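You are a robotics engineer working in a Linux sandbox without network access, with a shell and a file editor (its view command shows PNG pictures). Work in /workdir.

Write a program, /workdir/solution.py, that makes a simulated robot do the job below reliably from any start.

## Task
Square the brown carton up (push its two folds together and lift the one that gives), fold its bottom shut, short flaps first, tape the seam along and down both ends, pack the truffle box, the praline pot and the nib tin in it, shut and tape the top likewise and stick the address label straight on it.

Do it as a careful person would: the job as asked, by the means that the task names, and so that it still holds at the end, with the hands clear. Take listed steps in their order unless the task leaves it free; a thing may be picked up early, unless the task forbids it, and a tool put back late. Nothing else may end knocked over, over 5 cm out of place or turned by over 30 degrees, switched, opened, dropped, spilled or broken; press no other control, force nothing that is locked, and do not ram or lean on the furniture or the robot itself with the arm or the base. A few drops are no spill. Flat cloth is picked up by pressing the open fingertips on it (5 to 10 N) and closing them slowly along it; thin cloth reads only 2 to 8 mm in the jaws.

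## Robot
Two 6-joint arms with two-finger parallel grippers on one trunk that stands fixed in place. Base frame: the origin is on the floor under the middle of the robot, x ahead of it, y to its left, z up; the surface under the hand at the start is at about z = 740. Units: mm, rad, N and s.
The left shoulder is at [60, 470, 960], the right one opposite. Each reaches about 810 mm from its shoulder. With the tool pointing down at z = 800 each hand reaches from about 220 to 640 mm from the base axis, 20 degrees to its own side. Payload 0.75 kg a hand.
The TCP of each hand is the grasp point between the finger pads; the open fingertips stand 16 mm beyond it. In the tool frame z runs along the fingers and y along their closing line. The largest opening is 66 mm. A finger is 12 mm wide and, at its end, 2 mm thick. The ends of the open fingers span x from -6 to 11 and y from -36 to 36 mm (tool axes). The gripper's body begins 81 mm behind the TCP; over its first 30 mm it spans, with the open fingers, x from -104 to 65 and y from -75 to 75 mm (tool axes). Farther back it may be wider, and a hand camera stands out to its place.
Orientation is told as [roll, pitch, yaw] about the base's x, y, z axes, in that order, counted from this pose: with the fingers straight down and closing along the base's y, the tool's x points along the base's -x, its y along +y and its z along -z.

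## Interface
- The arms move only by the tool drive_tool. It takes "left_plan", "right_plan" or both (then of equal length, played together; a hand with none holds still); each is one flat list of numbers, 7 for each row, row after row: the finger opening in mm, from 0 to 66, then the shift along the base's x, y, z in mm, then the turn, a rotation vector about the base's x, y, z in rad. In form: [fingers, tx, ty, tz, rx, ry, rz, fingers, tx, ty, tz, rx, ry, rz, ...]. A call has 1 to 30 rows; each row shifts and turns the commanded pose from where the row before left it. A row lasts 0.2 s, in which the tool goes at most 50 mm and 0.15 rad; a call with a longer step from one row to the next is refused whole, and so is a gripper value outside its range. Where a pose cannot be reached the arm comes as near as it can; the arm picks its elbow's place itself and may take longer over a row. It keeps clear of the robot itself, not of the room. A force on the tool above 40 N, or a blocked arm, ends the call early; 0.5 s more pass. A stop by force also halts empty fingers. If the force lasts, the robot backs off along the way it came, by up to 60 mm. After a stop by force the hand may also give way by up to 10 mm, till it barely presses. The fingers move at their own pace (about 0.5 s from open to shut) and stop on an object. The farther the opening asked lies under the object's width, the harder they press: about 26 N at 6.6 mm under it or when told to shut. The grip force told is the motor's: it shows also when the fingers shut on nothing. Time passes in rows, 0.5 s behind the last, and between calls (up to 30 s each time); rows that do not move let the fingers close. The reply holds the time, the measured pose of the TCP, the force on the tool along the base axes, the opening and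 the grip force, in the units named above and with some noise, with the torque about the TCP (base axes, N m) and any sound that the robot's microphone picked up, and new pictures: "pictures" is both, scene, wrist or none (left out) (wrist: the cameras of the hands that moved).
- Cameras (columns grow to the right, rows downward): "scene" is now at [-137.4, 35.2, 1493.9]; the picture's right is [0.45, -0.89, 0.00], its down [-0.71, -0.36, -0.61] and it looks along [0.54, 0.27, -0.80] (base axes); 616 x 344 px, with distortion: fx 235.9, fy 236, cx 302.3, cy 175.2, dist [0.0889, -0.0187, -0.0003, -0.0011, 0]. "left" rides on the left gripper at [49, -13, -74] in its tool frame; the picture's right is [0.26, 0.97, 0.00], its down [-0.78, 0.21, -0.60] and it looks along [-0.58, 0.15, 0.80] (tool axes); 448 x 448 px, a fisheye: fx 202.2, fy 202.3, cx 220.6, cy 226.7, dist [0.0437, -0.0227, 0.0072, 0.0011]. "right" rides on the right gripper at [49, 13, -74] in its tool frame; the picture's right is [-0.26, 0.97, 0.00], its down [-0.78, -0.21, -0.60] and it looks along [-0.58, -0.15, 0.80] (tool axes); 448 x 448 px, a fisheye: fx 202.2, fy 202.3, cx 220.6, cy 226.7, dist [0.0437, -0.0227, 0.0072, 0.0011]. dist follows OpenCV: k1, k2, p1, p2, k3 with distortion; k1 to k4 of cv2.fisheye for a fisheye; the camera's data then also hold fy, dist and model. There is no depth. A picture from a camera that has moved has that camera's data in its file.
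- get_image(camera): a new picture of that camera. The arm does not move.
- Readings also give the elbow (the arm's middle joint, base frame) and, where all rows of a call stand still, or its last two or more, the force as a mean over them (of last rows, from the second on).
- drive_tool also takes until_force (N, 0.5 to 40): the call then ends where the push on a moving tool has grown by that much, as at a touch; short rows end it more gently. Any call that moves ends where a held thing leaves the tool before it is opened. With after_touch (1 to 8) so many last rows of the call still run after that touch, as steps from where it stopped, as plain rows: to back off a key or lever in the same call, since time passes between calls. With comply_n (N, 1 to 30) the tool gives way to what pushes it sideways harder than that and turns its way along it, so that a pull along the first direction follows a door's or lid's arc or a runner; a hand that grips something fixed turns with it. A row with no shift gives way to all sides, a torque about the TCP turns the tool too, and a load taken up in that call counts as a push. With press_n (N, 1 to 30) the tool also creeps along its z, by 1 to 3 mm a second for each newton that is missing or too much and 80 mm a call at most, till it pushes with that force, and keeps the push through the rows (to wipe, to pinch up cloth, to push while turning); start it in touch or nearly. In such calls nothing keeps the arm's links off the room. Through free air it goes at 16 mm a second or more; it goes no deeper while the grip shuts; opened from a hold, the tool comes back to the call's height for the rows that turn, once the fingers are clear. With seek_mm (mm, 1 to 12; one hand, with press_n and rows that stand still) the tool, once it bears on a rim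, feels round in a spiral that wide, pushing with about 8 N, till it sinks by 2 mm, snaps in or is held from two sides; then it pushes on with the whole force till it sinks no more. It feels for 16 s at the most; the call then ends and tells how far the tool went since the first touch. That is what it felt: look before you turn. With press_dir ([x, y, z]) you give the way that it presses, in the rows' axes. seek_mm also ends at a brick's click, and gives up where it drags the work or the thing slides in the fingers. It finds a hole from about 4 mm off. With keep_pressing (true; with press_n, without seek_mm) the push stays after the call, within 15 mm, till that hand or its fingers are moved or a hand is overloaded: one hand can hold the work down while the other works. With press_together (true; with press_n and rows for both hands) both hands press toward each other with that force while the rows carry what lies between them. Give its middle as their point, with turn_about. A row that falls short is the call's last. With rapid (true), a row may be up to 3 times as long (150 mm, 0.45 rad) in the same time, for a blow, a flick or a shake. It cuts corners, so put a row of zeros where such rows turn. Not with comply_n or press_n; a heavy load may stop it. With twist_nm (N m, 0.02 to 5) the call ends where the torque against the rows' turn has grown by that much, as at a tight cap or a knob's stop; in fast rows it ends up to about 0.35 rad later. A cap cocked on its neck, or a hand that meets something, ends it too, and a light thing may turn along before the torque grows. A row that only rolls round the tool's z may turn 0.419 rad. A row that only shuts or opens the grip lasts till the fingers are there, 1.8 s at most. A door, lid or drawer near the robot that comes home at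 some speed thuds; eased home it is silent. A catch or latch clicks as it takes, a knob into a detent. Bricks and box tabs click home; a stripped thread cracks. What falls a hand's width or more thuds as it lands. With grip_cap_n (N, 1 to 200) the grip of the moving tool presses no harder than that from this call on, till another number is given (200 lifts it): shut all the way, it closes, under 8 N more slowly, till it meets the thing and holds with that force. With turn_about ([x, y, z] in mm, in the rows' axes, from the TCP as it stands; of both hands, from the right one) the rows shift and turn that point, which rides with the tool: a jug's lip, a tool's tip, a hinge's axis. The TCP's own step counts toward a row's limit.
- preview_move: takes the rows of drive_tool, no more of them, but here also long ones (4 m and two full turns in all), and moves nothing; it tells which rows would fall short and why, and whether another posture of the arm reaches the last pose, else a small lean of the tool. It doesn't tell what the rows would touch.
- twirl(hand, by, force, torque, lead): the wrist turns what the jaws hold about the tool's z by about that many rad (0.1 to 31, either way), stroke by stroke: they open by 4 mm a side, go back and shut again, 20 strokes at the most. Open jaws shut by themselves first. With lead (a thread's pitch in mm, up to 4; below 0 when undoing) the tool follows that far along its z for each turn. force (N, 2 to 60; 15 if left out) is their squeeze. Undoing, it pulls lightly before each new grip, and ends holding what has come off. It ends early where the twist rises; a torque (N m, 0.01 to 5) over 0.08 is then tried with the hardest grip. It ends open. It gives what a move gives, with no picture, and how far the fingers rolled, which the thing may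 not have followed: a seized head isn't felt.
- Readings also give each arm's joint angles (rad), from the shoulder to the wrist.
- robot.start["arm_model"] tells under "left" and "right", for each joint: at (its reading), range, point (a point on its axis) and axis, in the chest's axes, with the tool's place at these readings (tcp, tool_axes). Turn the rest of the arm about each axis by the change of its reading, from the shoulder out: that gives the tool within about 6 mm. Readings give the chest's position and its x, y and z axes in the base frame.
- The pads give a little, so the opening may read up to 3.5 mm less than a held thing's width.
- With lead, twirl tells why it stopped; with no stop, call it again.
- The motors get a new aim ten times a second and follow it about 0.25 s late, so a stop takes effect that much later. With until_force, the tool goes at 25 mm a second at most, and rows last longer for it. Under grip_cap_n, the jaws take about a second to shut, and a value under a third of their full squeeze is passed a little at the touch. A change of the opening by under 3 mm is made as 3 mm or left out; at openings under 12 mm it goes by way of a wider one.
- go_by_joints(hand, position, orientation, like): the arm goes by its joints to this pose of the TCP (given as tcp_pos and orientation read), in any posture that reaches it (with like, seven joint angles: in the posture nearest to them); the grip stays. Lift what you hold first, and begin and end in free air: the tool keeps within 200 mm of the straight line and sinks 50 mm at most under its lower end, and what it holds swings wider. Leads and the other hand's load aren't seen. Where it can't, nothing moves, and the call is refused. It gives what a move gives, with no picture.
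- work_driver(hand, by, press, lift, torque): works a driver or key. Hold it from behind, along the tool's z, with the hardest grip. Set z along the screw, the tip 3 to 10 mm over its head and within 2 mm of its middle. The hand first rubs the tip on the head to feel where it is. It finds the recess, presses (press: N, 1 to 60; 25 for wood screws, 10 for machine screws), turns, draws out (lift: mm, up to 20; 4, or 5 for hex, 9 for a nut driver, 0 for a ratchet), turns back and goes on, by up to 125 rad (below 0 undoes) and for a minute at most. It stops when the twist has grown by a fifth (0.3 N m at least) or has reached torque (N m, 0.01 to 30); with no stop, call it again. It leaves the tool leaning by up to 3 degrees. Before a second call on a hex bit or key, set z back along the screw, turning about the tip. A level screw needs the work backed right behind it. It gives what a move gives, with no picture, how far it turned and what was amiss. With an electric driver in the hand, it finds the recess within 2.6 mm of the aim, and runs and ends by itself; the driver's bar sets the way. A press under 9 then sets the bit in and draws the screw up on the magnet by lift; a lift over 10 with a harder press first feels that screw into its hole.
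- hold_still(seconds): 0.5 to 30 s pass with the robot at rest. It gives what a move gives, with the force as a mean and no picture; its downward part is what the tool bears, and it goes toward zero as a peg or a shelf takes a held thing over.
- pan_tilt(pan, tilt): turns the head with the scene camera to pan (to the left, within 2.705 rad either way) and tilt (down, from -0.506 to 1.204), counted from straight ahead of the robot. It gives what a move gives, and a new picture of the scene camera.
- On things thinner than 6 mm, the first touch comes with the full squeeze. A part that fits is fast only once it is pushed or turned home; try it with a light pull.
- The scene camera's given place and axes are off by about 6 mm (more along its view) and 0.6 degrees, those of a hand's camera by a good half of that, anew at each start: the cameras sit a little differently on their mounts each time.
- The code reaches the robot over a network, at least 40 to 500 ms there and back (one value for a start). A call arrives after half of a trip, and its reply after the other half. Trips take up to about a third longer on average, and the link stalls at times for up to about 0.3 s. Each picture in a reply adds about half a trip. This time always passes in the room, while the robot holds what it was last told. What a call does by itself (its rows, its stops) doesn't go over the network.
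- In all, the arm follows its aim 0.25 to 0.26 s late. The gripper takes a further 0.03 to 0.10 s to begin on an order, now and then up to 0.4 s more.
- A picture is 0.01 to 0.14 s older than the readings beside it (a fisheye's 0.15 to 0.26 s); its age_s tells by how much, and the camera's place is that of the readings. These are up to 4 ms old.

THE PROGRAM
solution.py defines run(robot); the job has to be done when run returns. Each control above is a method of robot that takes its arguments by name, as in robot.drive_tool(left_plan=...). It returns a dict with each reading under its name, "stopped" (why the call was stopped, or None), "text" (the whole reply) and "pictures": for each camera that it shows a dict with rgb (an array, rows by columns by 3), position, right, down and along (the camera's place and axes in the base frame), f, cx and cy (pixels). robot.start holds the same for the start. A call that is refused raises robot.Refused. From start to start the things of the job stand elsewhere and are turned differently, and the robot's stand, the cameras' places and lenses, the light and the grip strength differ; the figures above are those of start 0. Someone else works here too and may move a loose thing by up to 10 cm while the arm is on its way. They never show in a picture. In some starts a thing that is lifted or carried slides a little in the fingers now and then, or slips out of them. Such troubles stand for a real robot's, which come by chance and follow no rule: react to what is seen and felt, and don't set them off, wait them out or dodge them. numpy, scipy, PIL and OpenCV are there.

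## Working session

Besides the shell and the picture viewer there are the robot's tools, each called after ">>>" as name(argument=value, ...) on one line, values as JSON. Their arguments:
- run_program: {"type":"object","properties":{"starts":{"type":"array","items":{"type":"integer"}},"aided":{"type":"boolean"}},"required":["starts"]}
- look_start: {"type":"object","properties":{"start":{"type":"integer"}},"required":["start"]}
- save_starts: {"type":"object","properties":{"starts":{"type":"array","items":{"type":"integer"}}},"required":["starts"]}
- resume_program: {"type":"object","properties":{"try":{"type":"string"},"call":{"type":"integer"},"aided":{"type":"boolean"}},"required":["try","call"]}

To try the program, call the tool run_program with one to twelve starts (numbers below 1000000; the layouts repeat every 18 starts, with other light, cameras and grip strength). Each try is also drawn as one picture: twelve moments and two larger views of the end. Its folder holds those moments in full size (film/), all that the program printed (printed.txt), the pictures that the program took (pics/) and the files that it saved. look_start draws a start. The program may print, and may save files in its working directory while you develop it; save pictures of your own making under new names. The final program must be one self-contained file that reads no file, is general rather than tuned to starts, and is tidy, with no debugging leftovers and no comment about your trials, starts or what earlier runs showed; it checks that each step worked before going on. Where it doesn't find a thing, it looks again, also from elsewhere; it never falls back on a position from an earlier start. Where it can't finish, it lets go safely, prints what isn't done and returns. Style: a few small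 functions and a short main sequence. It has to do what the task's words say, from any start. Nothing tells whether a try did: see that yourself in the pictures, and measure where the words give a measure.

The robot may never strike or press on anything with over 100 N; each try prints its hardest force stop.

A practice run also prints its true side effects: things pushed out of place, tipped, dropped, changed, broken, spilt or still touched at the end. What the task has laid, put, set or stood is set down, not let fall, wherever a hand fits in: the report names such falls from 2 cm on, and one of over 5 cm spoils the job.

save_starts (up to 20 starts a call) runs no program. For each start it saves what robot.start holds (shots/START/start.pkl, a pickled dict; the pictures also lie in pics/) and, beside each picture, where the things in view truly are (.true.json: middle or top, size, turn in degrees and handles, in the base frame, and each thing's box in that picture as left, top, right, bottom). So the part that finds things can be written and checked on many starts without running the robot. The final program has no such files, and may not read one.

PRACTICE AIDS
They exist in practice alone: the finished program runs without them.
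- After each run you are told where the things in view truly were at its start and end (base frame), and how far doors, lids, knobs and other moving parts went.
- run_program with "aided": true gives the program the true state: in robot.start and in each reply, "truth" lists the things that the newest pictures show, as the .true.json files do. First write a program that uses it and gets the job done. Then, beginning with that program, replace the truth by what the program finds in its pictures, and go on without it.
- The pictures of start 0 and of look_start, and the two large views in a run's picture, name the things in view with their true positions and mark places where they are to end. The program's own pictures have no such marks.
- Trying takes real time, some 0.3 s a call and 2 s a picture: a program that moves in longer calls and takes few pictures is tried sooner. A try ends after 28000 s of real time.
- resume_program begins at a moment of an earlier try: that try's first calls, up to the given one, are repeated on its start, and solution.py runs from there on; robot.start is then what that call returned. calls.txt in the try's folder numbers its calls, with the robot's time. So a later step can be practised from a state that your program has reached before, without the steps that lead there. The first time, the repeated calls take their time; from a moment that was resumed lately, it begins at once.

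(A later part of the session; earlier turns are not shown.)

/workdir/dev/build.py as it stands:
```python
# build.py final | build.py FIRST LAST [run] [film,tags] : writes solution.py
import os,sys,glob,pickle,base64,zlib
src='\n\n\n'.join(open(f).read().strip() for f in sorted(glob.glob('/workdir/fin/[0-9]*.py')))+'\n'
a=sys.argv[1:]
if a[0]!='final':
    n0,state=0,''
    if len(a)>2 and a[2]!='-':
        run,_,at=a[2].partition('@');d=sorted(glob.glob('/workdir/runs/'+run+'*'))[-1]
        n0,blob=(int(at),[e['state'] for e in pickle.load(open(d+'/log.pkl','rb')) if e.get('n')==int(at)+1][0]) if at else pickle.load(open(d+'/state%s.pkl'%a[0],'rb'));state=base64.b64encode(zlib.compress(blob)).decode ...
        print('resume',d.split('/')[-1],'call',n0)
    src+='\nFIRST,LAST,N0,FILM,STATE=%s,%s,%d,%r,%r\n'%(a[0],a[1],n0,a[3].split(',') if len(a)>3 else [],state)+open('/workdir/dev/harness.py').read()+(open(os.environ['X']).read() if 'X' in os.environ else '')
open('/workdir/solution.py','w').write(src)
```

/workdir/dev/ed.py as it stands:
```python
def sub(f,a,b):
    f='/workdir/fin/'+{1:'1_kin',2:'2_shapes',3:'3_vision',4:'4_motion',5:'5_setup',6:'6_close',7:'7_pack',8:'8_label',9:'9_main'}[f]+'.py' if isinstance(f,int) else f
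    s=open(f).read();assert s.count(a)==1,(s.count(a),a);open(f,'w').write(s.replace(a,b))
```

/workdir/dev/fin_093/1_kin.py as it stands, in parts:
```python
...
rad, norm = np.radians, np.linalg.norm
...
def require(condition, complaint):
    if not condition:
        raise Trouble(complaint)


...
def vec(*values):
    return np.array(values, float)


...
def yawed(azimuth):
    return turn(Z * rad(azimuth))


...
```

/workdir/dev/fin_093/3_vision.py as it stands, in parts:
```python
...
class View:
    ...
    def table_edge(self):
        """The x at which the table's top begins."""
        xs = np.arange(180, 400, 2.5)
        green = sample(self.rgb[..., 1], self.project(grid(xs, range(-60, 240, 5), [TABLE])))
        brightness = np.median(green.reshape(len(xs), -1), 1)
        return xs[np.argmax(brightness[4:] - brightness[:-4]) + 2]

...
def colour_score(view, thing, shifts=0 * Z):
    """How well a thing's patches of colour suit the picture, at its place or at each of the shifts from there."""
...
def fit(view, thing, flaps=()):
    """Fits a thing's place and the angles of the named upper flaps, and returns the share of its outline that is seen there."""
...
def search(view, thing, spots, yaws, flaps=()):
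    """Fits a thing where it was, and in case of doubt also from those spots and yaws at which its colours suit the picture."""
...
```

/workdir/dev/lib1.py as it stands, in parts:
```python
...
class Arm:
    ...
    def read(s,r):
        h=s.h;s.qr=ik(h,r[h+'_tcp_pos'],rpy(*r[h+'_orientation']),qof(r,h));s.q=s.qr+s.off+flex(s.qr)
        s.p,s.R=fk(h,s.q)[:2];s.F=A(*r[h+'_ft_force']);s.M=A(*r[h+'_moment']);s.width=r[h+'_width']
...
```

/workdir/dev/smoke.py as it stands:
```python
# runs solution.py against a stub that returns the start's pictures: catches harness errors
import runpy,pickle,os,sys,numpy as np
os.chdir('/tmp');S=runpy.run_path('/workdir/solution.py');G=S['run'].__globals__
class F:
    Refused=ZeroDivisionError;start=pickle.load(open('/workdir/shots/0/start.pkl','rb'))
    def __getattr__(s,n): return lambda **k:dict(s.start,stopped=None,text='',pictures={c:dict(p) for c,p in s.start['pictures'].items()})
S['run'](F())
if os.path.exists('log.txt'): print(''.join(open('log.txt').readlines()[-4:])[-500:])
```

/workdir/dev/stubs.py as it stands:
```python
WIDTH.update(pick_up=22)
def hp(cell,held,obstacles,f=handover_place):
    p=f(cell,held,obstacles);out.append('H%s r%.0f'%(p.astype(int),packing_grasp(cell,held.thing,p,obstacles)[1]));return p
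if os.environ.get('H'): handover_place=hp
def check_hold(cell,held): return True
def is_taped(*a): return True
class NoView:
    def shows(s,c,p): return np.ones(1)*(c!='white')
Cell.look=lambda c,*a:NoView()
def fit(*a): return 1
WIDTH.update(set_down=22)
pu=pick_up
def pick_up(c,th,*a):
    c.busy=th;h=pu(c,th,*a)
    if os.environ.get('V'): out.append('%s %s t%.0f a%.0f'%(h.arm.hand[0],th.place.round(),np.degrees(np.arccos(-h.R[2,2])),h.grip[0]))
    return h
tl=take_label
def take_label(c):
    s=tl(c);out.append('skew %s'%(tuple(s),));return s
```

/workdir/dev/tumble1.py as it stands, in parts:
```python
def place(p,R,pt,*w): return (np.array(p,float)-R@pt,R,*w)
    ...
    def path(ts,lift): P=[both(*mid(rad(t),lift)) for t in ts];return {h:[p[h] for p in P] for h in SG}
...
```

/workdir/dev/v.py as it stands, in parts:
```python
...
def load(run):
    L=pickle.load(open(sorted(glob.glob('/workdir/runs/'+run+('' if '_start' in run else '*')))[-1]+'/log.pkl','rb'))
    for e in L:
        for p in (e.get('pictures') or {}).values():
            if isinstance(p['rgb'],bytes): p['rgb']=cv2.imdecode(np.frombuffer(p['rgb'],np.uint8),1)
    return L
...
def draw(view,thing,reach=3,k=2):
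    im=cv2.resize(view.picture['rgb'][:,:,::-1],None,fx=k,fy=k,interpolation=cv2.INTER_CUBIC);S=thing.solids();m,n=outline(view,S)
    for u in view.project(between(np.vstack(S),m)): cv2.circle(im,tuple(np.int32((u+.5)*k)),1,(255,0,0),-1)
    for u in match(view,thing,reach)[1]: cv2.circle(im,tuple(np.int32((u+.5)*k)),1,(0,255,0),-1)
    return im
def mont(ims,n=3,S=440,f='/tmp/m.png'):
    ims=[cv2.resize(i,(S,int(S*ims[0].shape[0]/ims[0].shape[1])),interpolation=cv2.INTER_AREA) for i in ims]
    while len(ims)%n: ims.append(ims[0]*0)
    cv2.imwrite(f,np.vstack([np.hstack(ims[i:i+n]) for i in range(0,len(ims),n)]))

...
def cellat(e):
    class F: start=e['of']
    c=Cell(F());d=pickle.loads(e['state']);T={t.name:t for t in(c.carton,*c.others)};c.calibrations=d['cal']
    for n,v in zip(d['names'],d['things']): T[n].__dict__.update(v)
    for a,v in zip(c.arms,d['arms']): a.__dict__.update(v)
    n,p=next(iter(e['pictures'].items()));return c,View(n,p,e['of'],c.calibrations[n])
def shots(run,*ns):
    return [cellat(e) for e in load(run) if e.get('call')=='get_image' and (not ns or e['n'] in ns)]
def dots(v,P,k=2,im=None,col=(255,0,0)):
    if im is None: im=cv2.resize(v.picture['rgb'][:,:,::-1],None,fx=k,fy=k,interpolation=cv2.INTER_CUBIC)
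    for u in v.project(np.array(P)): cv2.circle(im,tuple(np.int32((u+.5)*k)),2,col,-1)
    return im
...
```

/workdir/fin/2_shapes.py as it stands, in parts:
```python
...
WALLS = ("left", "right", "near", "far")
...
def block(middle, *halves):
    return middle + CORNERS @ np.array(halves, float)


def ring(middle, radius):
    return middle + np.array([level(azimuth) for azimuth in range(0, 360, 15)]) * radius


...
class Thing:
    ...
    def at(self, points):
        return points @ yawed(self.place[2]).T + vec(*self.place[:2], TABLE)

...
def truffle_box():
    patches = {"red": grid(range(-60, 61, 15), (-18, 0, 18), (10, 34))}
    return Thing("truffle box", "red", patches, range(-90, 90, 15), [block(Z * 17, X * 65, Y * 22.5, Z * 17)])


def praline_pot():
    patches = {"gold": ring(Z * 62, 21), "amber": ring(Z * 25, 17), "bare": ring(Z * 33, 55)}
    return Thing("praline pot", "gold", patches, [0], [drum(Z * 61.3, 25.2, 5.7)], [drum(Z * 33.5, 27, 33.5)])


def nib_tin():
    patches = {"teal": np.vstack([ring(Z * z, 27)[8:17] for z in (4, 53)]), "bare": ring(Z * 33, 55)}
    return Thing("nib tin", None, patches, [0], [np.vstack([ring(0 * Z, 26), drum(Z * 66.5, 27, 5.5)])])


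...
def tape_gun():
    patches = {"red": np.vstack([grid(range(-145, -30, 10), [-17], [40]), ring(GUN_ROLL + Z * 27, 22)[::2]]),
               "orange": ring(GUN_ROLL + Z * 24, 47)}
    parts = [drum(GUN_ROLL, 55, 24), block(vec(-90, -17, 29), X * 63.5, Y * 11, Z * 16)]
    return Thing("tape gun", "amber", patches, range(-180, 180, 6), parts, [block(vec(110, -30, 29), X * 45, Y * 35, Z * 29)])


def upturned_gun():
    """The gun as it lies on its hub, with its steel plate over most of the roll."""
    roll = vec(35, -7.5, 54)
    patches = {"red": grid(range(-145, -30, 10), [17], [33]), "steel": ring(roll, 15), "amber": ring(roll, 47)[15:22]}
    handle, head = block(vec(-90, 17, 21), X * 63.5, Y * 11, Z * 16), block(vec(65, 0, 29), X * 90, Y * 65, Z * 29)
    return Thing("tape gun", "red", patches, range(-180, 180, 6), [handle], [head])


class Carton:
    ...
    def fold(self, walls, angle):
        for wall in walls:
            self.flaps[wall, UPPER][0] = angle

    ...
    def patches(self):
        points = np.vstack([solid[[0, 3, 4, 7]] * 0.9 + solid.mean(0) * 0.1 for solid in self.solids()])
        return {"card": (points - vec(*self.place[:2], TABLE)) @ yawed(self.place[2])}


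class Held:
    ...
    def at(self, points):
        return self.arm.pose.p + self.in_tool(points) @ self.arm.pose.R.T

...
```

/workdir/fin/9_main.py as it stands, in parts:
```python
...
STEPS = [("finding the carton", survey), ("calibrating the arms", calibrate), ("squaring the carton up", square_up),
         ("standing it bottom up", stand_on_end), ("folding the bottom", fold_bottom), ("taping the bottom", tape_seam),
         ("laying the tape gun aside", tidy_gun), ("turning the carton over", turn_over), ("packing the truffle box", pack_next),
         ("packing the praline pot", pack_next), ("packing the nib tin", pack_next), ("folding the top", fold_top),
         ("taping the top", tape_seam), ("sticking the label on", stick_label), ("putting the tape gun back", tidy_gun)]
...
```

```bash
cd /workdir; cat > dev/x_gun.py <<'E'

def first(cell,f=STEPS[0][1]):
    if not cell.retries: cell.gun_home=cell.gun.place.copy();cell.carton.fold(WALLS,90)
    require(cell.retries,'test');f(cell)
STEPS[0]=(STEPS[0][0],first)
E
X=dev/x_gun.py python3 dev/build.py 5 6 098_start115 turn_gun_over && python3 dev/smoke.py 2>&1 | tail -8 | cut -c1-200
```

```text
resume 098_start115 call 177
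Trouble with taping the bottom: the left arm cannot reach its aim.
Trouble with taping the bottom: the left arm cannot reach its aim.
Not done: taping the bottom, laying the tape gun aside.
224 travel<park R[273,-88,1085] e[-47,542,25] F[0,2,0] w66.0 
225 manages<stand_back L[299,187,1093] e[0,0,0] F[1,0,0] w66.0 
226 travel<park L[299,187,1093] e[-21,-443,33] F[1,0,0] w66.0 
== end call 226 cpu 47
```

>>> resume_program(try="093_start115", call=264, aided=true)

```text
start 115: the program ran to its end; ended at 840 s after 88 calls; force stops 0; side effects: none; picture: runs/099_start115/film.png
truly, at the start (base frame, mm): brown carton middle [462.0, -105.0, 742.0], turned -96.0 degrees; truffle box middle [474.0, 111.0, 757.0], turned -94.0 degrees; brown carton inside top [421.0, -101.0, 818.0], turned -96.0 degrees; praline pot middle [470.0, 268.0, 773.0], turned -172.0 degrees; nib tin middle [387.0, 317.0, 776.0], turned 5.0 degrees; address label middle [638.0, 195.0, 815.0], turned -106.0 degrees; brown carton left bottom flap middle [384.0, -61.0, 748.0], turned to 0.0 degrees (shut 90.0, open 0.0); brown carton front bottom flap middle [377.0, -96.0, 742.0], turned to 0.0 degrees (shut 90.0, open 0.0); brown carton back bottom flap middle [360.0, -245.0, 751.0], turned to 0.0 degrees (shut 90.0, open 0.0); brown carton left wall middle [466.0, -70.0, 748.0], turned to 2.0 degrees (shut 90.0, open 0.0); label feeder middle [663.0, 188.0, 777.0], turned -106.0 degrees; brown carton back wall middle [446.0, -254.0, 751.0], turned to 178.0 degrees (shut 90.0, open 0.0); brown carton left top flap middle [548.0, -80.0, 748.0], turned to 0.0 degrees (shut 90.0, open 0.0); brown carton front top flap middle [548.0, -115.0, 742.0], turned to 0.0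 degrees (shut 90.0, open 0.0)
truly, at the end (base frame, mm): brown carton middle [332.0, -203.0, 864.0], turned -52.0 degrees; truffle box middle [474.0, 111.0, 757.0], turned -94.0 degrees; brown carton inside top [392.0, -155.0, 906.0], turned -52.0 degrees; praline pot middle [470.0, 268.0, 773.0], turned -172.0 degrees; nib tin middle [387.0, 317.0, 776.0], turned 5.0 degrees; address label middle [638.0, 195.0, 815.0], turned -106.0 degrees; red tape gun middle [501.0, -541.0, 769.0], turned 24.0 degrees; brown carton right bottom flap middle [441.0, -214.0, 908.0], turned to 89.9 degrees (shut 90.0, open 0.0); brown carton right wall middle [463.0, -245.0, 864.0], turned to 87.5 degrees (shut 90.0, open 0.0); brown carton front bottom flap middle [362.0, -179.0, 912.0], turned to 90.2 degrees (shut 90.0, open 0.0); brown carton right top flap middle [463.0, -245.0, 782.0], turned to -0.0 degrees (shut 90.0, open 0.0); brown carton back bottom flap middle [426.0, -136.0, 912.0], turned to 90.2 degrees (shut 90.0, open 0.0); brown carton front top flap middle [332.0, -203.0, 778.0], turned to 0.7 degrees (shut 90.0, open 0.0)
truly, parts that move: brown carton left bottom flap turns from 90 (shut) to 0 (open) degrees: 0 at the start, 0 to 89.9 on the way, 89.9 at the end; brown carton front bottom flap turns from 90 (shut) to 0 (open) degrees: 0 at the start, 0 to 90.2 on the way, 90.2 at the end; brown carton back bottom flap turns from 90 (shut) to 0 (open) degrees: 0 at the start, 0 to 90.2 on the way, 90.2 at the end; brown carton left wall turns from 90 (shut) to 0 (open) degrees: 2 at the start, 2 to 87.5 on the way, 87.5 at the end; brown carton back wall turns from 90 (shut) to 0 (open) degrees: 178 at the start, 92.5 to 178 on the way, 92.5 at the end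; brown carton left top flap turns from 90 (shut) to 0 (open) degrees: 0 at the start, 0 to 0 on the way, 0 at the end; brown carton front top flap turns from 90 (shut) to 0 (open) degrees: 0 at the start, 0 to 0.7 on the way, 0.7 at the end; brown carton right wall turns from 90 (shut) to 0 (open) degrees: 87.5 at the start, 87.5 to 87.5 on the way, 87.5 at the end
Trouble with taping the bottom: test.
Trouble with laying the tape gun aside: the tape gun is not to be seen as it should be.
Trouble with laying the tape gun aside: stopped in row 10 (right hand): the held thing left the tool; the commanded pose is now the measured one.
```

```bash
cd /workdir; awk '/^== step 6/{p=1} p' runs/099_start115/log.txt | grep -v "^    [~a-z]\|File\|^$\|carton" | cut -c1-130 | head -90; cat dev/show.py | head -20
```

```text
== step 6 laying the tape gun aside call 190 cpu 9
  191 fit s tape gun [488,-489,24] q 0 
  191 fit s tape gun [608,-628,50] q 28 
  192 fit s tape gun [488,-489,24] q 0 
  192 fit s tape gun [588,-658,42] q 34 
  193 fit l tape gun [488,-489,24] q 0 
  193 fit l tape gun [445,218,86] q 31 
  194 fit r tape gun [488,-489,24] q 0 
  194 fit r tape gun [543,-48,-56] q 7 
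<run_path>.Trouble: the tape gun is not to be seen as it should be
195 manages<stand_back R[319,-480,1069] e[0,0,2] F[4,-1,3] w66.0 
196 travel<park R[321,-479,1057] e[1,1,-3] F[0,1,3] w66.0 
197 manages<stand_back L[318,478,1062] e[-1,0,1] F[-2,-1,-4] w66.0 
198 travel<park L[322,480,1062] e[2,0,2] F[-1,0,3] w66.0 
== step 6 laying the tape gun aside call 199 cpu 30
  200 fit s tape gun [488,-489,24] q 0 
  200 fit s tape gun [588,-658,43] q 33 
  200 fit s tape gun [0,0,0] q 0 
  200 fit s tape gun [582,-748,28] q 84 
201 travel<has_fallen_over R[583,-748,908] e[2,0,-6] F[-7,3,0] w66.0 
  202 fit r tape gun [572,-657,51] q 0 err [-9.7 84.3 20.4] z767
  202 fit r tape gun [577,-739,3] q 33 err [ -5.    1.9 -27.5] z767
  202 fit r tape gun [566,-747,31] q 70 err [-16.3  -6.1   0.2] z767
203 travel<park R[320,-481,1065] e[0,-1,5] F[5,-1,2] w66.0 
204 travel<pick_up R[440,-804,836] e[1,0,-2] F[-4,4,1] w50.0 
  205 fit r tape gun [577,-740,30] q 54 err [-5.5  1.4 -1.2] z767
206 travel<pick_up R[448,-792,834] e[0,1,-4] F[-3,2,1] w50.0 
  207 fit r tape gun [578,-744,28] q 44 err [-3.8 -2.6 -3. ] z767
208 pick_up<turn_gun_over R[448,-794,808] e[0,-1,0] F[1,-1,2] w50.0 
  209 fit r tape gun [579,-745,27] q 37 err [-3.  -4.4 -3.7] z767
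  210 fit s tape gun [574,-753,27] q 92 err [ -8.4 -12.1  -3.6] z767
211 travel<pick_up R[443,-801,839] e[0,0,1] F[-2,3,2] w50.0 
  212 fit r tape gun [578,-742,29] q 57 err [-4.4 -1.3 -2.4] z767
213 travel<pick_up R[447,-793,838] e[-2,0,0] F[-1,2,2] w50.0 
  214 fit r tape gun [578,-744,28] q 45 err [-3.5 -2.8 -3.2] z767
215 pick_up<turn_gun_over R[449,-794,808] e[0,0,0] F[0,-2,3] w50.0 
  216 fit r tape gun [579,-745,27] q 36 err [-3.  -3.9 -3.6] z767
  217 fit s tape gun [577,-750,28] q 83 err [-5.2 -9.4 -3.1] z767
218 pick_up<turn_gun_over R[447,-798,790] e[0,2,-1] F[-5,6,2] w50.0 
219 pick_up<turn_gun_over R[447,-800,762] e[0,0,-1] F[-3,3,3] w50.0 
220 pick_up<turn_gun_over R[447,-800,762] e[0,0,-1] F[-4,6,1] w22.0 
221 turn_gun_over<take_gun R[506,-650,933] e[-2,-1,-4] F[2,0,-8] w21.8 | rbf=90 [394,-157,129,88,864]
222 turn_gun_over<take_gun R[553,-535,1068] e[-1,-1,-3] F[-9,2,-8] w21.8 | bbf=90 fbf=90 rbf=90 [394,-157,129,88,864]
223 travel<turn_gun_over R[557,-534,1068] e[2,-1,-3] F[7,-2,0] w21.8 | bbf=90 fbf=90 rbf=90 [394,-157,129,88,864]
224 turn_gun_over<take_gun R[423,-597,1014] e[2,-1,22] F[1,-1,9] w21.8 | fbf=90 rbf=90 [394,-157,129,88,864]
225 turn_gun_over<take_gun R[386,-614,831] e[-1,-2,7] F[0,-1,4] w21.8 | fbf=90 [393,-156,128,90,864]
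226 turn_gun_over<take_gun R[381,-616,778] e[-1,-3,7] F[-1,-1,8] w21.8 
227 turn_gun_over<take_gun R[380,-615,776] e[-2,-1,5] F[0,-1,2] w49.8 
228 turn_gun_over<take_gun R[381,-615,859] e[-1,-1,8] F[0,0,-4] w49.8 | fbf=90 [393,-156,128,90,864]
229 travel<pick_up R[470,-574,841] e[0,-1,1] F[-3,1,2] w49.8 
  230 fit r tape gun [512,-539,25] q 65 err [-3.3  1.8  1.1] z769
231 travel<pick_up R[482,-572,838] e[0,0,-2] F[-4,2,1] w49.8 
  232 fit r tape gun [511,-539,25] q 62 err [-4.1  1.6  1.2] z769
233 pick_up<take_gun R[480,-570,809] e[-1,2,-1] F[-1,0,2] w49.8 
  234 fit r tape gun [512,-539,25] q 61 err [-3.3  2.3  1.3] z769
235 pick_up<take_gun R[481,-571,792] e[-1,0,-1] F[-3,2,3] w49.8 
236 pick_up<take_gun R[481,-572,765] e[0,0,0] F[-3,2,4] w49.8 
237 pick_up<take_gun R[482,-572,765] e[0,0,0] F[-2,1,4] w22.0 
   >> stopped in row 10 (right hand): the held thing left the tool; the commanded pose is now the measured one
238 take_gun<tidy_gun R[488,-572,835] e[6,0,10] F[0,-2,1] w0.0 
<run_path>.Trouble: stopped in row 10 (right hand): the held thing left the tool; the commanded pose is now the measured one
239 manages<stand_back L[322,481,1056] e[1,0,-4] F[-3,0,-1] w66.0 
240 travel<park L[322,530,1057] e[2,0,-3] F[-4,-2,-4] w66.0 
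241 manages<stand_back R[490,-572,839] e[2,-1,4] F[2,-3,-5] w30.0 
242 travel<park R[330,-527,1068] e[10,3,8] F[2,0,-3] w30.0 
== step 6 laying the tape gun aside call 243 cpu 55
  244 fit s tape gun [507,-556,23] q 100 err [-2.9  2.5  0.2] z769
  244 fit s tape gun [0,0,0] q 0 err [-510.  559.  -23.] z769
  244 fit s tape gun [471,-617,-146] q 27 err [-39.3 -58.1  10.9] z769
245 travel<has_fallen_over R[512,-559,920] e[5,-2,6] F[-6,2,0] w66.0 
  246 fit r tape gun [506,-558,24] q 63 err [-4.3  1.2  1.2] z769
  246 fit r tape gun [460,-616,-139] q 0 err [-49.9 -57.3  18.4] z769
  246 fit r tape gun [538,-573,-110] q 26 err [ 28.3 -14.2  47.2] z769
247 travel<park R[320,-531,1070] e[0,-1,10] F[5,-2,2] w66.0 
248 travel<pick_up R[478,-592,841] e[2,-2,1] F[1,0,3] w50.0 
  249 fit r tape gun [506,-557,24] q 68 err [-3.8  1.6  1.1] z769
250 pick_up<take_gun R[475,-590,810] e[-1,0,0] F[0,1,2] w50.0 
  251 fit r tape gun [506,-557,24] q 62 err [-3.6  1.7  1.2] z769
252 pick_up<take_gun R[473,-589,792] e[-3,0,-1] F[-5,2,3] w50.0 
253 pick_up<take_gun R[477,-590,765] e[1,-1,0] F[-4,3,4] w50.0 
254 pick_up<take_gun R[477,-590,765] e[1,-1,0] F[-4,1,4] w21.8 
255 take_gun<tidy_gun R[480,-589,829] e[4,0,4] F[4,-1,-10] w21.8 
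      held [100] slip [0,-8,1,2,0,0] roller [-471,32,-81] vs truth [8,0,-1]
257 travel<set_down R[476,-571,852] e[5,1,7] F[0,-1,-1] w21.8 
      held [100] slip [0,-8,1,2,0,0] roller [-456,24,-56] vs truth [7,0,-2]
259 travel<set_down R[475,-571,848] e[3,1,3] F[2,0,-1] w21.8 
260 set_down<lay_gun_down R[470,-570,785] e[-1,2,-3] F[-2,1,0] w21.8 
261 set_down<lay_gun_down R[471,-571,772] e[0,1,-1] F[-3,3,-1] w21.8 
262 set_down<lay_gun_down R[469,-572,765] e[-3,0,-1] F[-5,2,7] w21.8 
263 set_down<lay_gun_down R[469,-572,764] e[-3,0,-2] F[-4,3,4] w49.8 
# show.py run [cam] [idx...] : montage of logged pictures (scene cropped round the work)
import sys,glob,pickle,cv2,numpy as np
sys.path.insert(0,'/workdir/dev')
from cam import proj
import os
run=sorted(glob.glob('/workdir/runs/*'+sys.argv[1]+'*'))[-1] if sys.argv[1]!='-' else sorted(glob.glob('/workdir/runs/*'))[-1]
cams=sys.argv[2].split(',') if len(sys.argv)>2 else ['scene'];idx=[int(a) for a in sys.argv[3:]]
L=pickle.load(open(run+'/log.pkl','rb'));ims=[];S=int(os.environ.get('S',390));W=int(os.environ.get('W',85))
for i,r in enumerate(L):
    if (idx and i not in idx) or (not idx and i==0): continue
    for cam in cams:
        c=(r.get('pictures') or {}).get(cam)
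        if c is None: continue
        im=c['rgb'][:,:,::-1]
        if cam=='scene':
            u=proj(c,eval(os.environ.get('C','[400,-120,850]')));im=cv2.getRectSubPix(np.ascontiguousarray(im),(2*W,2*W),(float(u[0]),float(u[1])))
        im=cv2.resize(im,(S,S),interpolation=cv2.INTER_CUBIC);cv2.putText(im,'%d %s %s'%(i,cam[0],r.get('tag','')),(3,14),0,.5,(0,255,255),1);ims.append(im)
cols=min(len(ims),int(os.environ.get('N',4)))
while len(ims)%cols: ims.append(ims[0]*0)
cv2.imwrite('/tmp/m.png',np.vstack([np.hstack(ims[i:i+cols]) for i in range(0,len(ims),cols)]))
```

```bash
cd /workdir; cat > /tmp/t.py <<'E'
exec(open('/workdir/dev/v.py').read())
ims=[]
for c,v in shots('099',202,205,207,209):
    g=upturned_gun();g.place[:]=580,-743,29;q=fit(v,g);print(g.place,q,colour_score(v,g));im=draw(v,g)
    for P in g.patches.values(): dots(v,g.at(P),im=im,col=(0,255,255))
    ims.append(im)
mont(ims,2,640)
E
python3 /tmp/t.py
```

```text
[ 565.66 -747.08   31.27] 0.7 0.6444016
[ 576.5  -739.51   29.79] 0.52 0.96424156
[ 578.27 -743.72   27.95] 0.44 0.84711164
[ 579.   -745.34   27.26] 0.3695652173913043 0.73264295
```

View /tmp/m.png

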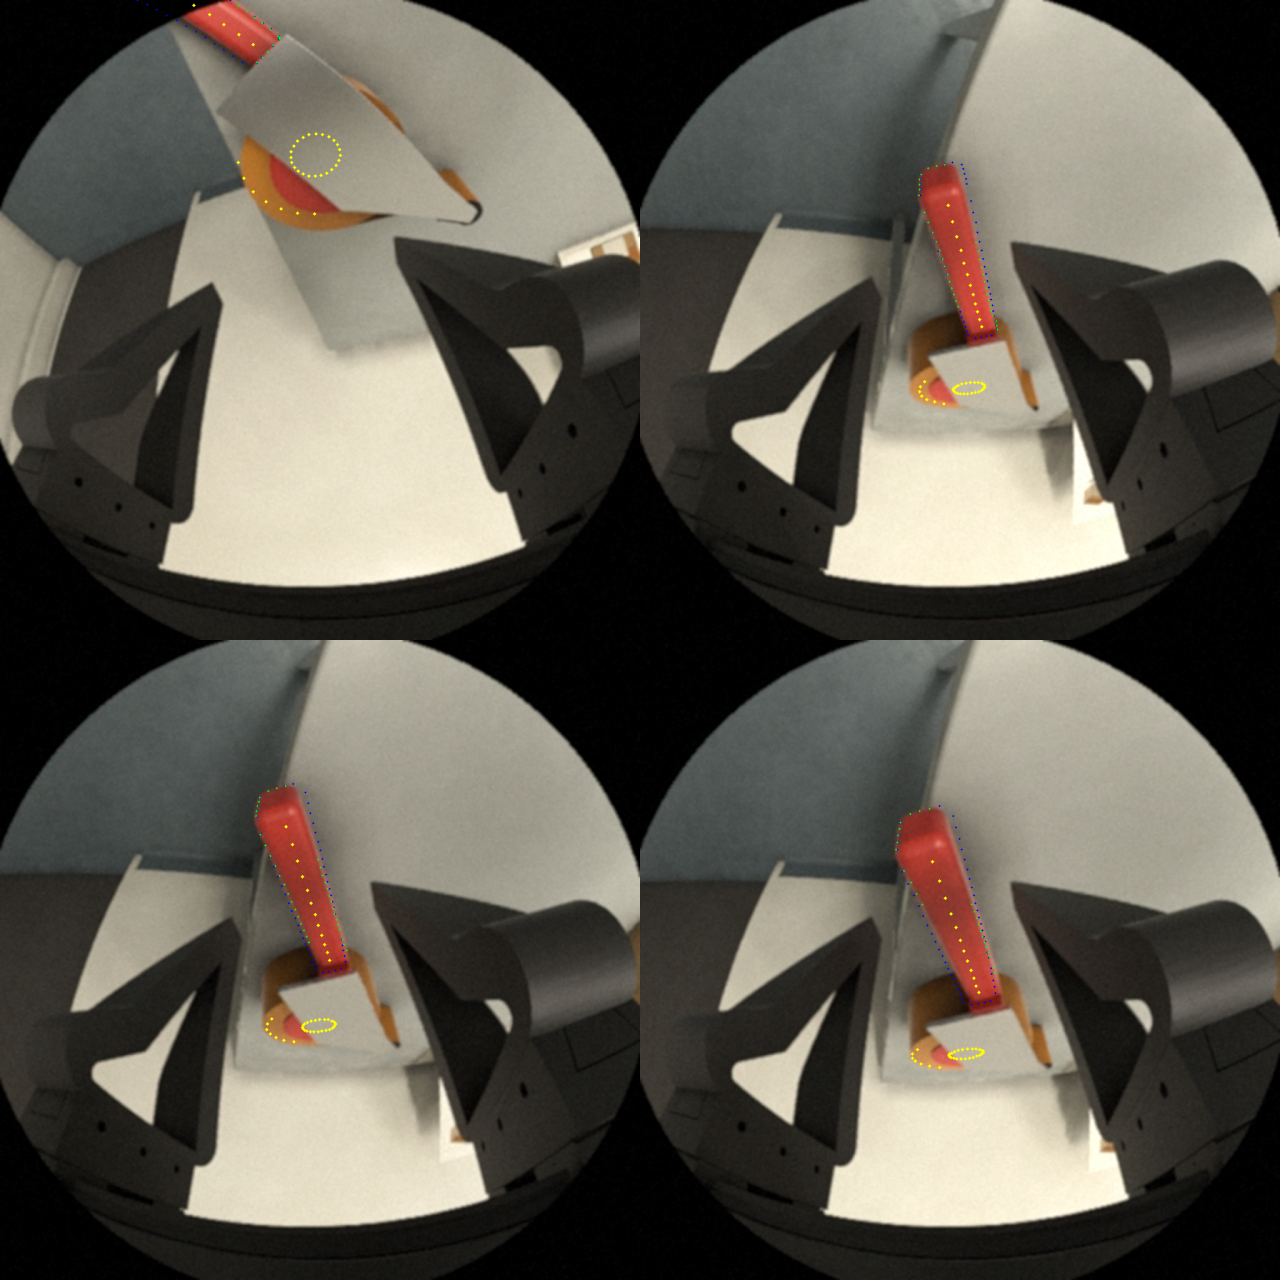

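```bash
cd /workdir; cat > /tmp/t.py <<'E'
exec(open('/workdir/dev/v.py').read())
S=shots('099',200,202,205,207,209,210,216,217)
for z,dz,w,h in ((21,0,11,16),(21,4,10,13),(21,4,9.5,13),(21,4,9,14),(22,4,10,12),(21,4,10.5,12),(20,4,10,14)):
    o=[]
    for c,v in S:
        g=upturned_gun();g.parts=[block(vec(-90,17,z),X*63.5+Z*dz,Y*w,Z*h)];g.place[:]=580,-743,29;q=fit(v,g)
        e=g.at(vec(-138,17,0))[:2]-(vec(582,-741,0)+yawed(31)@vec(-138,17,0))[:2]
        o.append('%s%.0f%s'%(v.name[0],q*100,np.int32(e)))
    print(z,dz,w,h,*o)
E
python3 /tmp/t.py; cat dev/finds.py
```

```text
21 0 11 16 s88[-3  0] r70[-16  -6] r52[-6  4] r44[-6  4] r37[-6  4] s92[-11  -3] r36[-6  4] s83[-7 -2]
21 4 10 13 s93[-5  0] r100[-16  -5] r89[-5  3] r84[-2  3] r61[-5  3] s92[-4  1] r59[-4  3] s92[-5  1]
21 4 9.5 13 s96[-5  1] r100[-17  -5] r87[-5  2] r85[-4  2] r87[-4  2] s92[-4  2] r86[-4  2] s93[-4  1]
21 4 9 14 s90[-4  0] r100[-17  -5] r73[-4  2] r82[-4  2] r83[-4  2] s93[-3  1] r85[-4  2] s89[-4  1]
22 4 10 12 s93[-6  2] r100[-17  -5] r89[-5  2] r84[-2  3] r60[-5  2] s96[-4  4] r69[-5  2] s88[-6  3]
21 4 10.5 12 s96[-4  2] r93[-16  -5] r85[-5  2] r60[-5  1] r53[-6  3] s92[-3  3] r51[-6  3] s96[-5  1]
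20 4 10 14 s93[-3 -1] r100[-16  -5] r88[-4  3] r85[-2  3] r55[-4  3] s88[-2  0] r59[-3  3] s79[-3  0]
exec(open('/workdir/dev/v.py').read())
for d in sorted(glob.glob('runs/07[4-9]_*')+glob.glob('runs/08[1-9]_*'))[int(sys.argv[1])::2]:
    run=os.path.basename(d)
    if not os.path.exists(d+'/log.pkl'): continue
    L=load(run);E=[e for e in L if e.get('call')=='get_image' and e['tag'] in('find<survey','find<calibrate')]
    if len(E)<5: continue
    o=''
    for e,k in((E[0],0),(E[-1],1)):
        c,v=cellat(e);c.look=lambda h:v;T={t['name']:t for t in e['truth']};old=c.carton.place.copy()
        if k: c.edge=v.table_edge()
        for g in ([nib_tin()] if k else []):
            q=search(v,g,c.table,g.yaws);t=T.get({'tape gun':'red tape gun','carton':'brown carton'}.get(g.name,g.name))
            err=norm(g.place[:2]-t['centre'][:2]) if t else -1
            o+=' %s %.2f/%.2f/%d'%(g.name.split()[-1],q,colour_score(v,g),err)
    print(run,o,flush=True)
```

```bash
cd /workdir; python3 - <<'E'
exec(open('dev/ed.py').read())
sub(2,'''"steel": ring(roll, 15), "amber": ring(roll, 47)[15:22]}
    handle, head = block(vec(-90, 17, 21), X * 63.5, Y * 11, Z * 16), block''','''"steel": ring(roll + Y * 12, 15), "amber": ring(roll, 47)[15:22]}
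    handle, head = block(vec(-90, 17, 21), vec(63.5, 0, 4), Y * 9.5, Z * 13), block''')
E
cat > dev/finds.py <<'E'
exec(open('/workdir/dev/v.py').read())
for d in sorted(glob.glob('runs/08[157]_*')+glob.glob('runs/09[01458]_*'))[int(sys.argv[1])::2]:
    run=os.path.basename(d)
    if not os.path.exists(d+'/log.pkl'): continue
    L=load(run);E=[e for e in L if e.get('call')=='get_image' and e['tag'] in('find<survey','find<calibrate')]
    if len(E)<5: continue
    o='';e=E[-1]
    c,v=cellat(e);T={t['name']:t for t in e['truth']};c.edge=v.table_edge()
    for g in (tape_gun(),upturned_gun(),truffle_box(),praline_pot(),nib_tin()):
        q=search(v,g,c.table,g.yaws);t=T.get({'tape gun':'red tape gun'}.get(g.name,g.name))
        err=norm(g.place[:2]-t['centre'][:2]) if t else -1
        o+=' %s %.0f/%.0f/%d'%(g.name.split()[-1],100*q,100*colour_score(v,g),err)
    print(run[9:],o,flush=True)
E
(timeout 560 python3 dev/finds.py 0 > /tmp/a & timeout 560 python3 dev/finds.py 1 > /tmp/b; wait); cat /tmp/a /tmp/b
```

```text
19  gun 97/96/5 gun 26/83/93 box 92/90/1 pot 100/83/3 tin 84/83/3
21  gun 91/93/5 gun 32/83/41 box 100/94/3 pot 100/89/3 tin 91/97/3
25  gun 101/94/5 gun 33/80/62 box 100/92/4 pot 100/88/8 tin 91/81/5
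32  gun 95/99/6 gun 37/80/27 box 100/96/5 pot 100/84/8 tin 84/90/8
34  gun 97/97/8 gun 38/80/25 box 100/94/4 pot 100/88/7 tin 88/88/5
41  gun 88/97/6 gun 46/69/612 box 100/92/1 pot 100/95/0 tin 67/82/1
36  gun 96/99/6 gun 40/87/548 box 100/97/6 pot 100/92/3 tin 83/91/3
39  gun 90/89/6 gun 32/82/42 box 100/91/8 pot 100/87/8 tin 95/96/9
42  gun 93/92/8 gun 36/79/51 box 100/92/0 pot 100/94/2 tin 82/79/2
45  gun 91/99/4 gun 27/84/42 box 100/92/0 pot 100/88/3 tin 93/91/0
44  gun 88/99/5 gun 36/88/719 box 100/96/7 pot 100/83/6 tin 84/91/6
47  gun 97/98/8 gun 51/77/649 box 100/92/7 pot 100/90/6 tin 83/88/6
53  gun 97/99/5 gun 57/81/671 box 100/96/2 pot 100/96/1 tin 112/79/3
58  gun 89/100/8 gun 77/79/606 box 100/96/3 pot 100/94/2 tin 88/96/1
56  gun 85/97/8 gun 75/77/433 box 100/91/5 pot 104/86/3 tin 84/94/4
63  gun 91/100/1 gun 28/76/39 box 100/93/4 pot 100/88/6 tin 95/93/7
113  gun 92/99/3 gun 45/73/612 box 100/92/3 pot 100/95/3 tin 71/67/4
115  gun 98/99/3 gun 45/72/687 box 100/97/2 pot 100/91/4 tin 83/94/2
20  gun 81/99/9 gun 73/78/435 box 100/92/3 pot 100/89/4 tin 86/94/1
23  gun 91/94/4 gun 46/78/616 box 100/90/4 pot 100/92/5 tin 75/48/5
31  gun 102/99/3 gun 15/91/72 box 100/97/2 pot 96/94/2 tin 98/96/3
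33  gun 101/99/1 gun 32/77/630 box 100/96/4 pot 100/88/2 tin 95/99/3
37  gun 88/97/5 gun 33/53/588 box 90/90/2 pot 100/86/2 tin 78/85/2
49  gun 101/98/1 gun 32/77/72 box 100/95/1 pot 100/96/1 tin 95/96/1
38  gun 88/99/4 gun 77/79/431 box 100/94/3 pot 104/90/3 tin 86/97/3
40  gun 89/100/8 gun 77/80/609 box 100/97/6 pot 100/94/4 tin 90/96/5
43  gun 98/99/4 gun 29/79/64 box 100/96/4 pot 104/91/5 tin 88/94/5
51  gun 98/97/4 gun 32/80/66 box 110/94/5 pot 100/84/3 tin 98/96/3
46  gun 97/98/3 gun 56/65/673 box 100/96/1 pot 100/87/1 tin 90/83/2
48  gun 91/99/9 gun 59/66/623 box 92/94/6 pot 100/85/7 tin 76/93/6
57  gun 89/96/5 gun 26/91/55 box 100/97/3 pot 100/91/3 tin 90/99/3
60  gun 93/98/7 gun 31/83/49 box 100/98/5 pot 100/96/5 tin 83/93/5
59  gun 89/97/3 gun 44/77/621 box 100/93/2 pot 100/95/3 tin 73/83/4
69  gun 97/100/2 gun 38/76/623 box 100/98/4 pot 100/91/5 tin 98/99/4
110  gun 85/99/5 gun 73/79/432 box 100/95/0 pot 100/89/0 tin 84/97/1
```

```bash
cd /workdir; for f in $(grep -l "packing.*left the tool" runs/*/printed.txt); do d=$(dirname $f); [ -f $d/log.txt ] && { echo "== $d"; awk '/^== step/{s=$3} (s>=7&&s<=9)&&/>> .*left the tool/{print p; n=1; next} /^[0-9]+ /{if(n>0){print; n--}; p=$0} ' $d/log.txt | cut -c1-100; }; done; grep -c "" runs/0[89]*/printed.txt | wc -l
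```

```text
== runs/081_start25
365 pick_up<pack_next L[466,270,795] e[0,1,-2] F[-4,3,2] w53.5 
366 lift_clear<pack_next L[468,268,869] e[1,-1,-18] F[0,-1,0] w35.6 
== runs/081_start31
367 lift_clear<pack_next R[315,103,876] e[-1,-3,-11] F[0,2,-7] w53.6 
370 travel<set_down R[317,106,982] e[-84,224,-10] F[-1,-2,-1] w12.8 
== runs/085_start34
319 pick_up<stow R[309,78,767] e[-2,-2,-3] F[-5,-8,2] w44.0 
320 lift_clear<stow R[310,80,858] e[-1,0,-2] F[0,0,0] w17.9 
== runs/087_start38
300 pick_up<stow L[584,83,768] e[2,0,-2] F[7,-5,3] w44.0 
301 lift_clear<stow L[584,84,861] e[2,2,1] F[5,-3,0] w20.0 
== runs/090_start57
348 pick_up<stow L[395,176,794] e[-1,1,-3] F[-2,2,4] w53.1 
349 lift_clear<stow L[397,175,867] e[1,0,-20] F[1,-2,1] w3.3 
== runs/090_start58
420 pick_up<stow R[314,102,802] e[0,0,0] F[-3,-2,5] w53.1 
421 lift_clear<stow R[313,100,886] e[-1,-2,-6] F[2,3,1] w24.4 
56
```

```bash
cd /workdir; python3 dev/build.py 0 14 - && timeout 300 python3 dev/smoke.py 2>&1 | tail -3 | cut -c1-200; timeout 270 python3 dev/dry2.py 3 6 7 | sed -E 's/[LR]jump=[-0-9]*\([a-z_:0-9]*\)//g' | cut -c1-300
```

```text
217 travel<park L[297,175,1094] e[-23,-455,34] F[1,0,0] w66.0 
== end call 217 cpu 72

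3   Rq5=7(set_down:263)  Lq5=7(fold_short_flaps:28)  skew (-20, 90) 
6   Rq5=7(set_down:263)  Lq5=7(fold_short_flaps:28)  skew (-25, -90) Lcarton=8(take_label:36) 
7   Rq5=7(set_down:263)  Lq5=7(fold_short_flaps:28)  skew (5, 90) 
```

>>> run_program(starts=[120,121,122,123,124,125,126,127,128,129,130,131], aided=true)

```text
start 120: the program ran to its end; ended at 1560 s after 652 calls; force stops 0; side effects: none; picture: runs/100_start120/film.png
truly, at the start (base frame, mm): brown carton middle [436.0, -35.0, 742.0], turned -93.0 degrees; truffle box middle [446.0, 242.0, 757.0], turned 88.0 degrees; brown carton inside top [394.0, -33.0, 818.0], turned -93.0 degrees; praline pot middle [361.0, 165.0, 773.0], turned -37.0 degrees; nib tin middle [335.0, 306.0, 776.0], turned -50.0 degrees; address label middle [615.0, 200.0, 815.0], turned -90.0 degrees; brown carton back bottom flap middle [342.0, -180.0, 751.0], turned to 0.0 degrees (shut 90.0, open 0.0); brown carton front bottom flap middle [350.0, -31.0, 742.0], turned to 0.0 degrees (shut 90.0, open 0.0); brown carton left bottom flap middle [355.0, 4.0, 748.0], turned to 0.0 degrees (shut 90.0, open 0.0); brown carton back wall middle [428.0, -185.0, 751.0], turned to 178.0 degrees (shut 90.0, open 0.0); brown carton left wall middle [438.0, 0.0, 748.0], turned to 2.0 degrees (shut 90.0, open 0.0); brown carton back top flap middle [514.0, -189.0, 751.0], turned to 0.0 degrees (shut 90.0, open 0.0); brown carton front top flap middle [522.0, -40.0, 742.0], turned to 0.0 degrees (shut 90.0, open 0.0); brown carton left top flap middle [520.0, -4.0, 748.0], turned to 0.0 degrees (shut 90.0, open 0.0); label feeder middle [641.0, 200.0, 777.0], turned -90.0 degrees
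truly, at the end (base frame, mm): brown carton middle [452.0, -120.0, 790.0], turned -56.0 degrees; address label middle [411.0, -144.0, 840.0], turned -147.0 degrees; brown carton right top flap middle [429.0, -226.0, 834.0], turned to 89.9 degrees (shut 90.0, open 0.0); brown carton back top flap middle [359.0, -187.0, 838.0], turned to 90.1 degrees (shut 90.0, open 0.0); brown carton right wall middle [451.0, -257.0, 790.0], turned to 88.1 degrees (shut 90.0, open 0.0); brown carton back wall middle [327.0, -208.0, 790.0], turned to 91.9 degrees (shut 90.0, open 0.0); red tape gun middle [505.0, -466.0, 769.0], turned 11.0 degrees; brown carton front top flap middle [421.0, -141.0, 838.0], turned to 90.2 degrees (shut 90.0, open 0.0); brown carton left top flap middle [350.0, -102.0, 834.0], turned to 89.9 degrees (shut 90.0, open 0.0)
truly, parts that move: brown carton back bottom flap turns from 90 (shut) to 0 (open) degrees: 0 at the start, 0 to 90.3 on the way, 90 at the end; brown carton front bottom flap turns from 90 (shut) to 0 (open) degrees: 0 at the start, 0 to 90.3 on the way, 90 at the end; brown carton left bottom flap turns from 90 (shut) to 0 (open) degrees: 0 at the start, 0 to 146.3 on the way, 89.7 at the end; brown carton back wall turns from 90 (shut) to 0 (open) degrees: 178 at the start, 45 to 178 on the way, 91.9 at the end; brown carton left wall turns from 90 (shut) to 0 (open) degrees: 2 at the start, 2 to 135 on the way, 88.1 at the end; brown carton back top flap turns from 90 (shut) to 0 (open) degrees: 0 at the start, -1.7 to 90.4 on the way, 90.1 at the end; brown carton front top flap turns from 90 (shut) to 0 (open) degrees: 0 at the start, -0.4 to 90.3 on the way, 90.2 at the end; brown carton left top flap turns from 90 (shut) to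 0 (open) degrees: 0 at the start, 0 to 99.9 on the way, 89.9 at the end

start 121: the program ran to its end; ended at 1579 s after 711 calls; force stops 0; side effects: none; picture: runs/100_start121/film.png
truly, at the start (base frame, mm): truffle box middle [370.0, 201.0, 757.0], turned 4.0 degrees; brown carton inside top [383.0, -21.0, 818.0], turned -115.0 degrees; praline pot middle [352.0, 288.0, 773.0], turned 96.0 degrees; nib tin middle [491.0, 276.0, 776.0], turned 103.0 degrees; address label middle [620.0, 119.0, 815.0], turned -105.0 degrees; brown carton back bottom flap middle [279.0, -138.0, 751.0], turned to 0.0 degrees (shut 90.0, open 0.0); brown carton front bottom flap middle [343.0, -2.0, 742.0], turned to 0.0 degrees (shut 90.0, open 0.0); brown carton left bottom flap middle [361.0, 28.0, 748.0], turned to 0.0 degrees (shut 90.0, open 0.0); brown carton back wall middle [357.0, -174.0, 751.0], turned to 178.0 degrees (shut 90.0, open 0.0); brown carton left wall middle [436.0, -7.0, 748.0], turned to 2.0 degrees (shut 90.0, open 0.0); brown carton back top flap middle [435.0, -211.0, 751.0], turned to 0.0 degrees (shut 90.0, open 0.0); brown carton front top flap middle [499.0, -76.0, 742.0], turned to 0.0 degrees (shut 90.0, open 0.0); brown carton left top flap middle [510.0, -42.0, 748.0], turned to 0.0 degrees (shut 90.0, open 0.0)
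truly, at the end (base frame, mm): brown carton middle [459.0, -117.0, 790.0], turned -55.0 degrees; address label middle [423.0, -145.0, 840.0], turned -145.0 degrees; brown carton right top flap middle [440.0, -224.0, 834.0], turned to 89.9 degrees (shut 90.0, open 0.0); brown carton back top flap middle [368.0, -188.0, 838.0], turned to 90.1 degrees (shut 90.0, open 0.0); brown carton back wall middle [337.0, -210.0, 790.0], turned to 92.1 degrees (shut 90.0, open 0.0); brown carton right wall middle [463.0, -254.0, 790.0], turned to 87.9 degrees (shut 90.0, open 0.0); red tape gun middle [504.0, -451.0, 769.0], turned 19.0 degrees; brown carton front top flap middle [428.0, -139.0, 838.0], turned to 90.2 degrees (shut 90.0, open 0.0); brown carton left top flap middle [357.0, -103.0, 834.0], turned to 89.9 degrees (shut 90.0, open 0.0); brown carton back bottom flap middle [368.0, -188.0, 742.0], turned to 90.0 degrees (shut 90.0, open 0.0)
truly, parts that move: brown carton back bottom flap turns from 90 (shut) to 0 (open) degrees: 0 at the start, 0 to 90.3 on the way, 90 at the end; brown carton front bottom flap turns from 90 (shut) to 0 (open) degrees: 0 at the start, 0 to 90.3 on the way, 90 at the end; brown carton left bottom flap turns from 90 (shut) to 0 (open) degrees: 0 at the start, 0 to 147.8 on the way, 89.7 at the end; brown carton back wall turns from 90 (shut) to 0 (open) degrees: 178 at the start, 45 to 178 on the way, 92.1 at the end; brown carton left wall turns from 90 (shut) to 0 (open) degrees: 2 at the start, 2 to 135 on the way, 87.9 at the end; brown carton back top flap turns from 90 (shut) to 0 (open) degrees: 0 at the start, -1.2 to 90.4 on the way, 90.1 at the end; brown carton front top flap turns from 90 (shut) to 0 (open) degrees: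 0 at the start, -0.1 to 90.3 on the way, 90.2 at the end; brown carton left top flap turns from 90 (shut) to 0 (open) degrees: 0 at the start, -0.1 to 99.9 on the way, 89.9 at the end
Trouble with squaring the carton up: the flat carton does not slide into place.

start 122: the program ran to its end; ended at 1169 s after 560 calls; force stops 0; side effects: none; picture: runs/100_start122/film.png
truly, at the start (base frame, mm): truffle box middle [400.0, 187.0, 757.0], turned 78.0 degrees; brown carton inside top [481.0, -128.0, 818.0], turned -106.0 degrees; praline pot middle [458.0, 61.0, 773.0], turned -46.0 degrees; nib tin middle [616.0, 263.0, 776.0], turned 177.0 degrees; address label middle [637.0, 104.0, 815.0], turned -70.0 degrees; brown carton front bottom flap middle [438.0, -115.0, 742.0], turned to 0.0 degrees (shut 90.0, open 0.0); brown carton left bottom flap middle [452.0, -82.0, 748.0], turned to 0.0 degrees (shut 90.0, open 0.0); brown carton back bottom flap middle [396.0, -259.0, 751.0], turned to 0.0 degrees (shut 90.0, open 0.0); brown carton left wall middle [531.0, -106.0, 748.0], turned to 2.0 degrees (shut 90.0, open 0.0); brown carton back wall middle [479.0, -283.0, 751.0], turned to 178.0 degrees (shut 90.0, open 0.0); brown carton left top flap middle [610.0, -129.0, 748.0], turned to 0.0 degrees (shut 90.0, open 0.0); brown carton front top flap middle [604.0, -164.0, 742.0], turned to 0.0 degrees (shut 90.0, open 0.0); brown carton back top flap middle [562.0, -308.0, 751.0], turned to 0.0 degrees (shut 90.0, open 0.0); label feeder middle [662.0, 113.0, 777.0], turned -70.0 degrees
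truly, at the end (base frame, mm): brown carton middle [571.0, 46.0, 790.0], turned -10.0 degrees; truffle box middle [599.0, -40.0, 764.0], turned -99.0 degrees; brown carton inside top [558.0, -30.0, 748.0], turned -10.0 degrees; nib tin middle [538.0, -74.0, 782.0], turned 76.0 degrees; address label middle [637.0, 104.0, 815.0], turned -70.0 degrees; red tape gun middle [505.0, -538.0, 769.0], turned 25.0 degrees; tasting cup middle [310.0, 860.0, 759.0], turned -90.0 degrees; name sign middle [520.0, 805.0, 778.0], turned -90.0 degrees; tasting cup middle [410.0, 860.0, 759.0], turned -90.0 degrees; name sign middle [520.0, 865.0, 778.0], turned -90.0 degrees
truly, parts that move: brown carton front bottom flap turns from 90 (shut) to 0 (open) degrees: 0 at the start, 0 to 90.3 on the way, 90 at the end; brown carton left bottom flap turns from 90 (shut) to 0 (open) degrees: 0 at the start, 0 to 145.7 on the way, 89.7 at the end; brown carton back bottom flap turns from 90 (shut) to 0 (open) degrees: 0 at the start, 0 to 90.3 on the way, 90 at the end; brown carton left wall turns from 90 (shut) to 0 (open) degrees: 2 at the start, 2 to 135 on the way, 89.3 at the end; brown carton back wall turns from 90 (shut) to 0 (open) degrees: 178 at the start, 45 to 178 on the way, 90.7 at the end; brown carton left top flap turns from 90 (shut) to 0 (open) degrees: 0 at the start, 0 to 99.9 on the way, 59.3 at the end; brown carton front top flap turns from 90 (shut) to 0 (open) degrees: 0 at the start, 0 to 4.5 on the way, 1.6 at the end; brown carton back top flap turns from 90 (shut) to 0 (open) degrees: 0 at the start, -1 to 15.5 on the way, 3.2 at the end
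Trouble with folding the top: stopped in row 3 (left hand): the arm was blocked; the commanded pose is now the measured one.
Trouble with folding the top: stopped in row 3 (left hand): the arm was blocked; the commanded pose is now the measured one.
Trouble with folding the top: stopped in row 3 (left hand): the arm was blocked; the commanded pose is now the measured one.
Trouble with folding the top: stopped in row 3 (left hand): the arm was blocked; the commanded pose is now the measured one.
Not done: folding the top, taping the top, sticking the label on, putting the tape gun back.

start 123: the program ran to its end; ended at 545 s after 227 calls; force stops 1, the hardest at 40 N; side effects: order gun is still touched; picture: runs/100_start123/film.png
truly, at the start (base frame, mm): truffle box middle [485.0, 156.0, 757.0], turned 97.0 degrees; brown carton inside top [388.0, -105.0, 818.0], turned -90.0 degrees; praline pot middle [336.0, 164.0, 773.0], turned -71.0 degrees; nib tin middle [350.0, 289.0, 776.0], turned 134.0 degrees; address label middle [565.0, 150.0, 815.0], turned -90.0 degrees; brown carton left bottom flap middle [348.0, -70.0, 748.0], turned to 0.0 degrees (shut 90.0, open 0.0); brown carton front bottom flap middle [344.0, -105.0, 742.0], turned to 0.0 degrees (shut 90.0, open 0.0); brown carton left wall middle [430.0, -70.0, 748.0], turned to 2.0 degrees (shut 90.0, open 0.0); brown carton back bottom flap middle [344.0, -255.0, 751.0], turned to 0.0 degrees (shut 90.0, open 0.0); brown carton back wall middle [430.0, -255.0, 751.0], turned to 178.0 degrees (shut 90.0, open 0.0); brown carton left top flap middle [512.0, -70.0, 748.0], turned to 0.0 degrees (shut 90.0, open 0.0); brown carton front top flap middle [516.0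, -105.0, 742.0], turned to 0.0 degrees (shut 90.0, open 0.0); brown carton back top flap middle [516.0, -255.0, 751.0], turned to 0.0 degrees (shut 90.0, open 0.0); label feeder middle [591.0, 150.0, 777.0], turned -90.0 degrees
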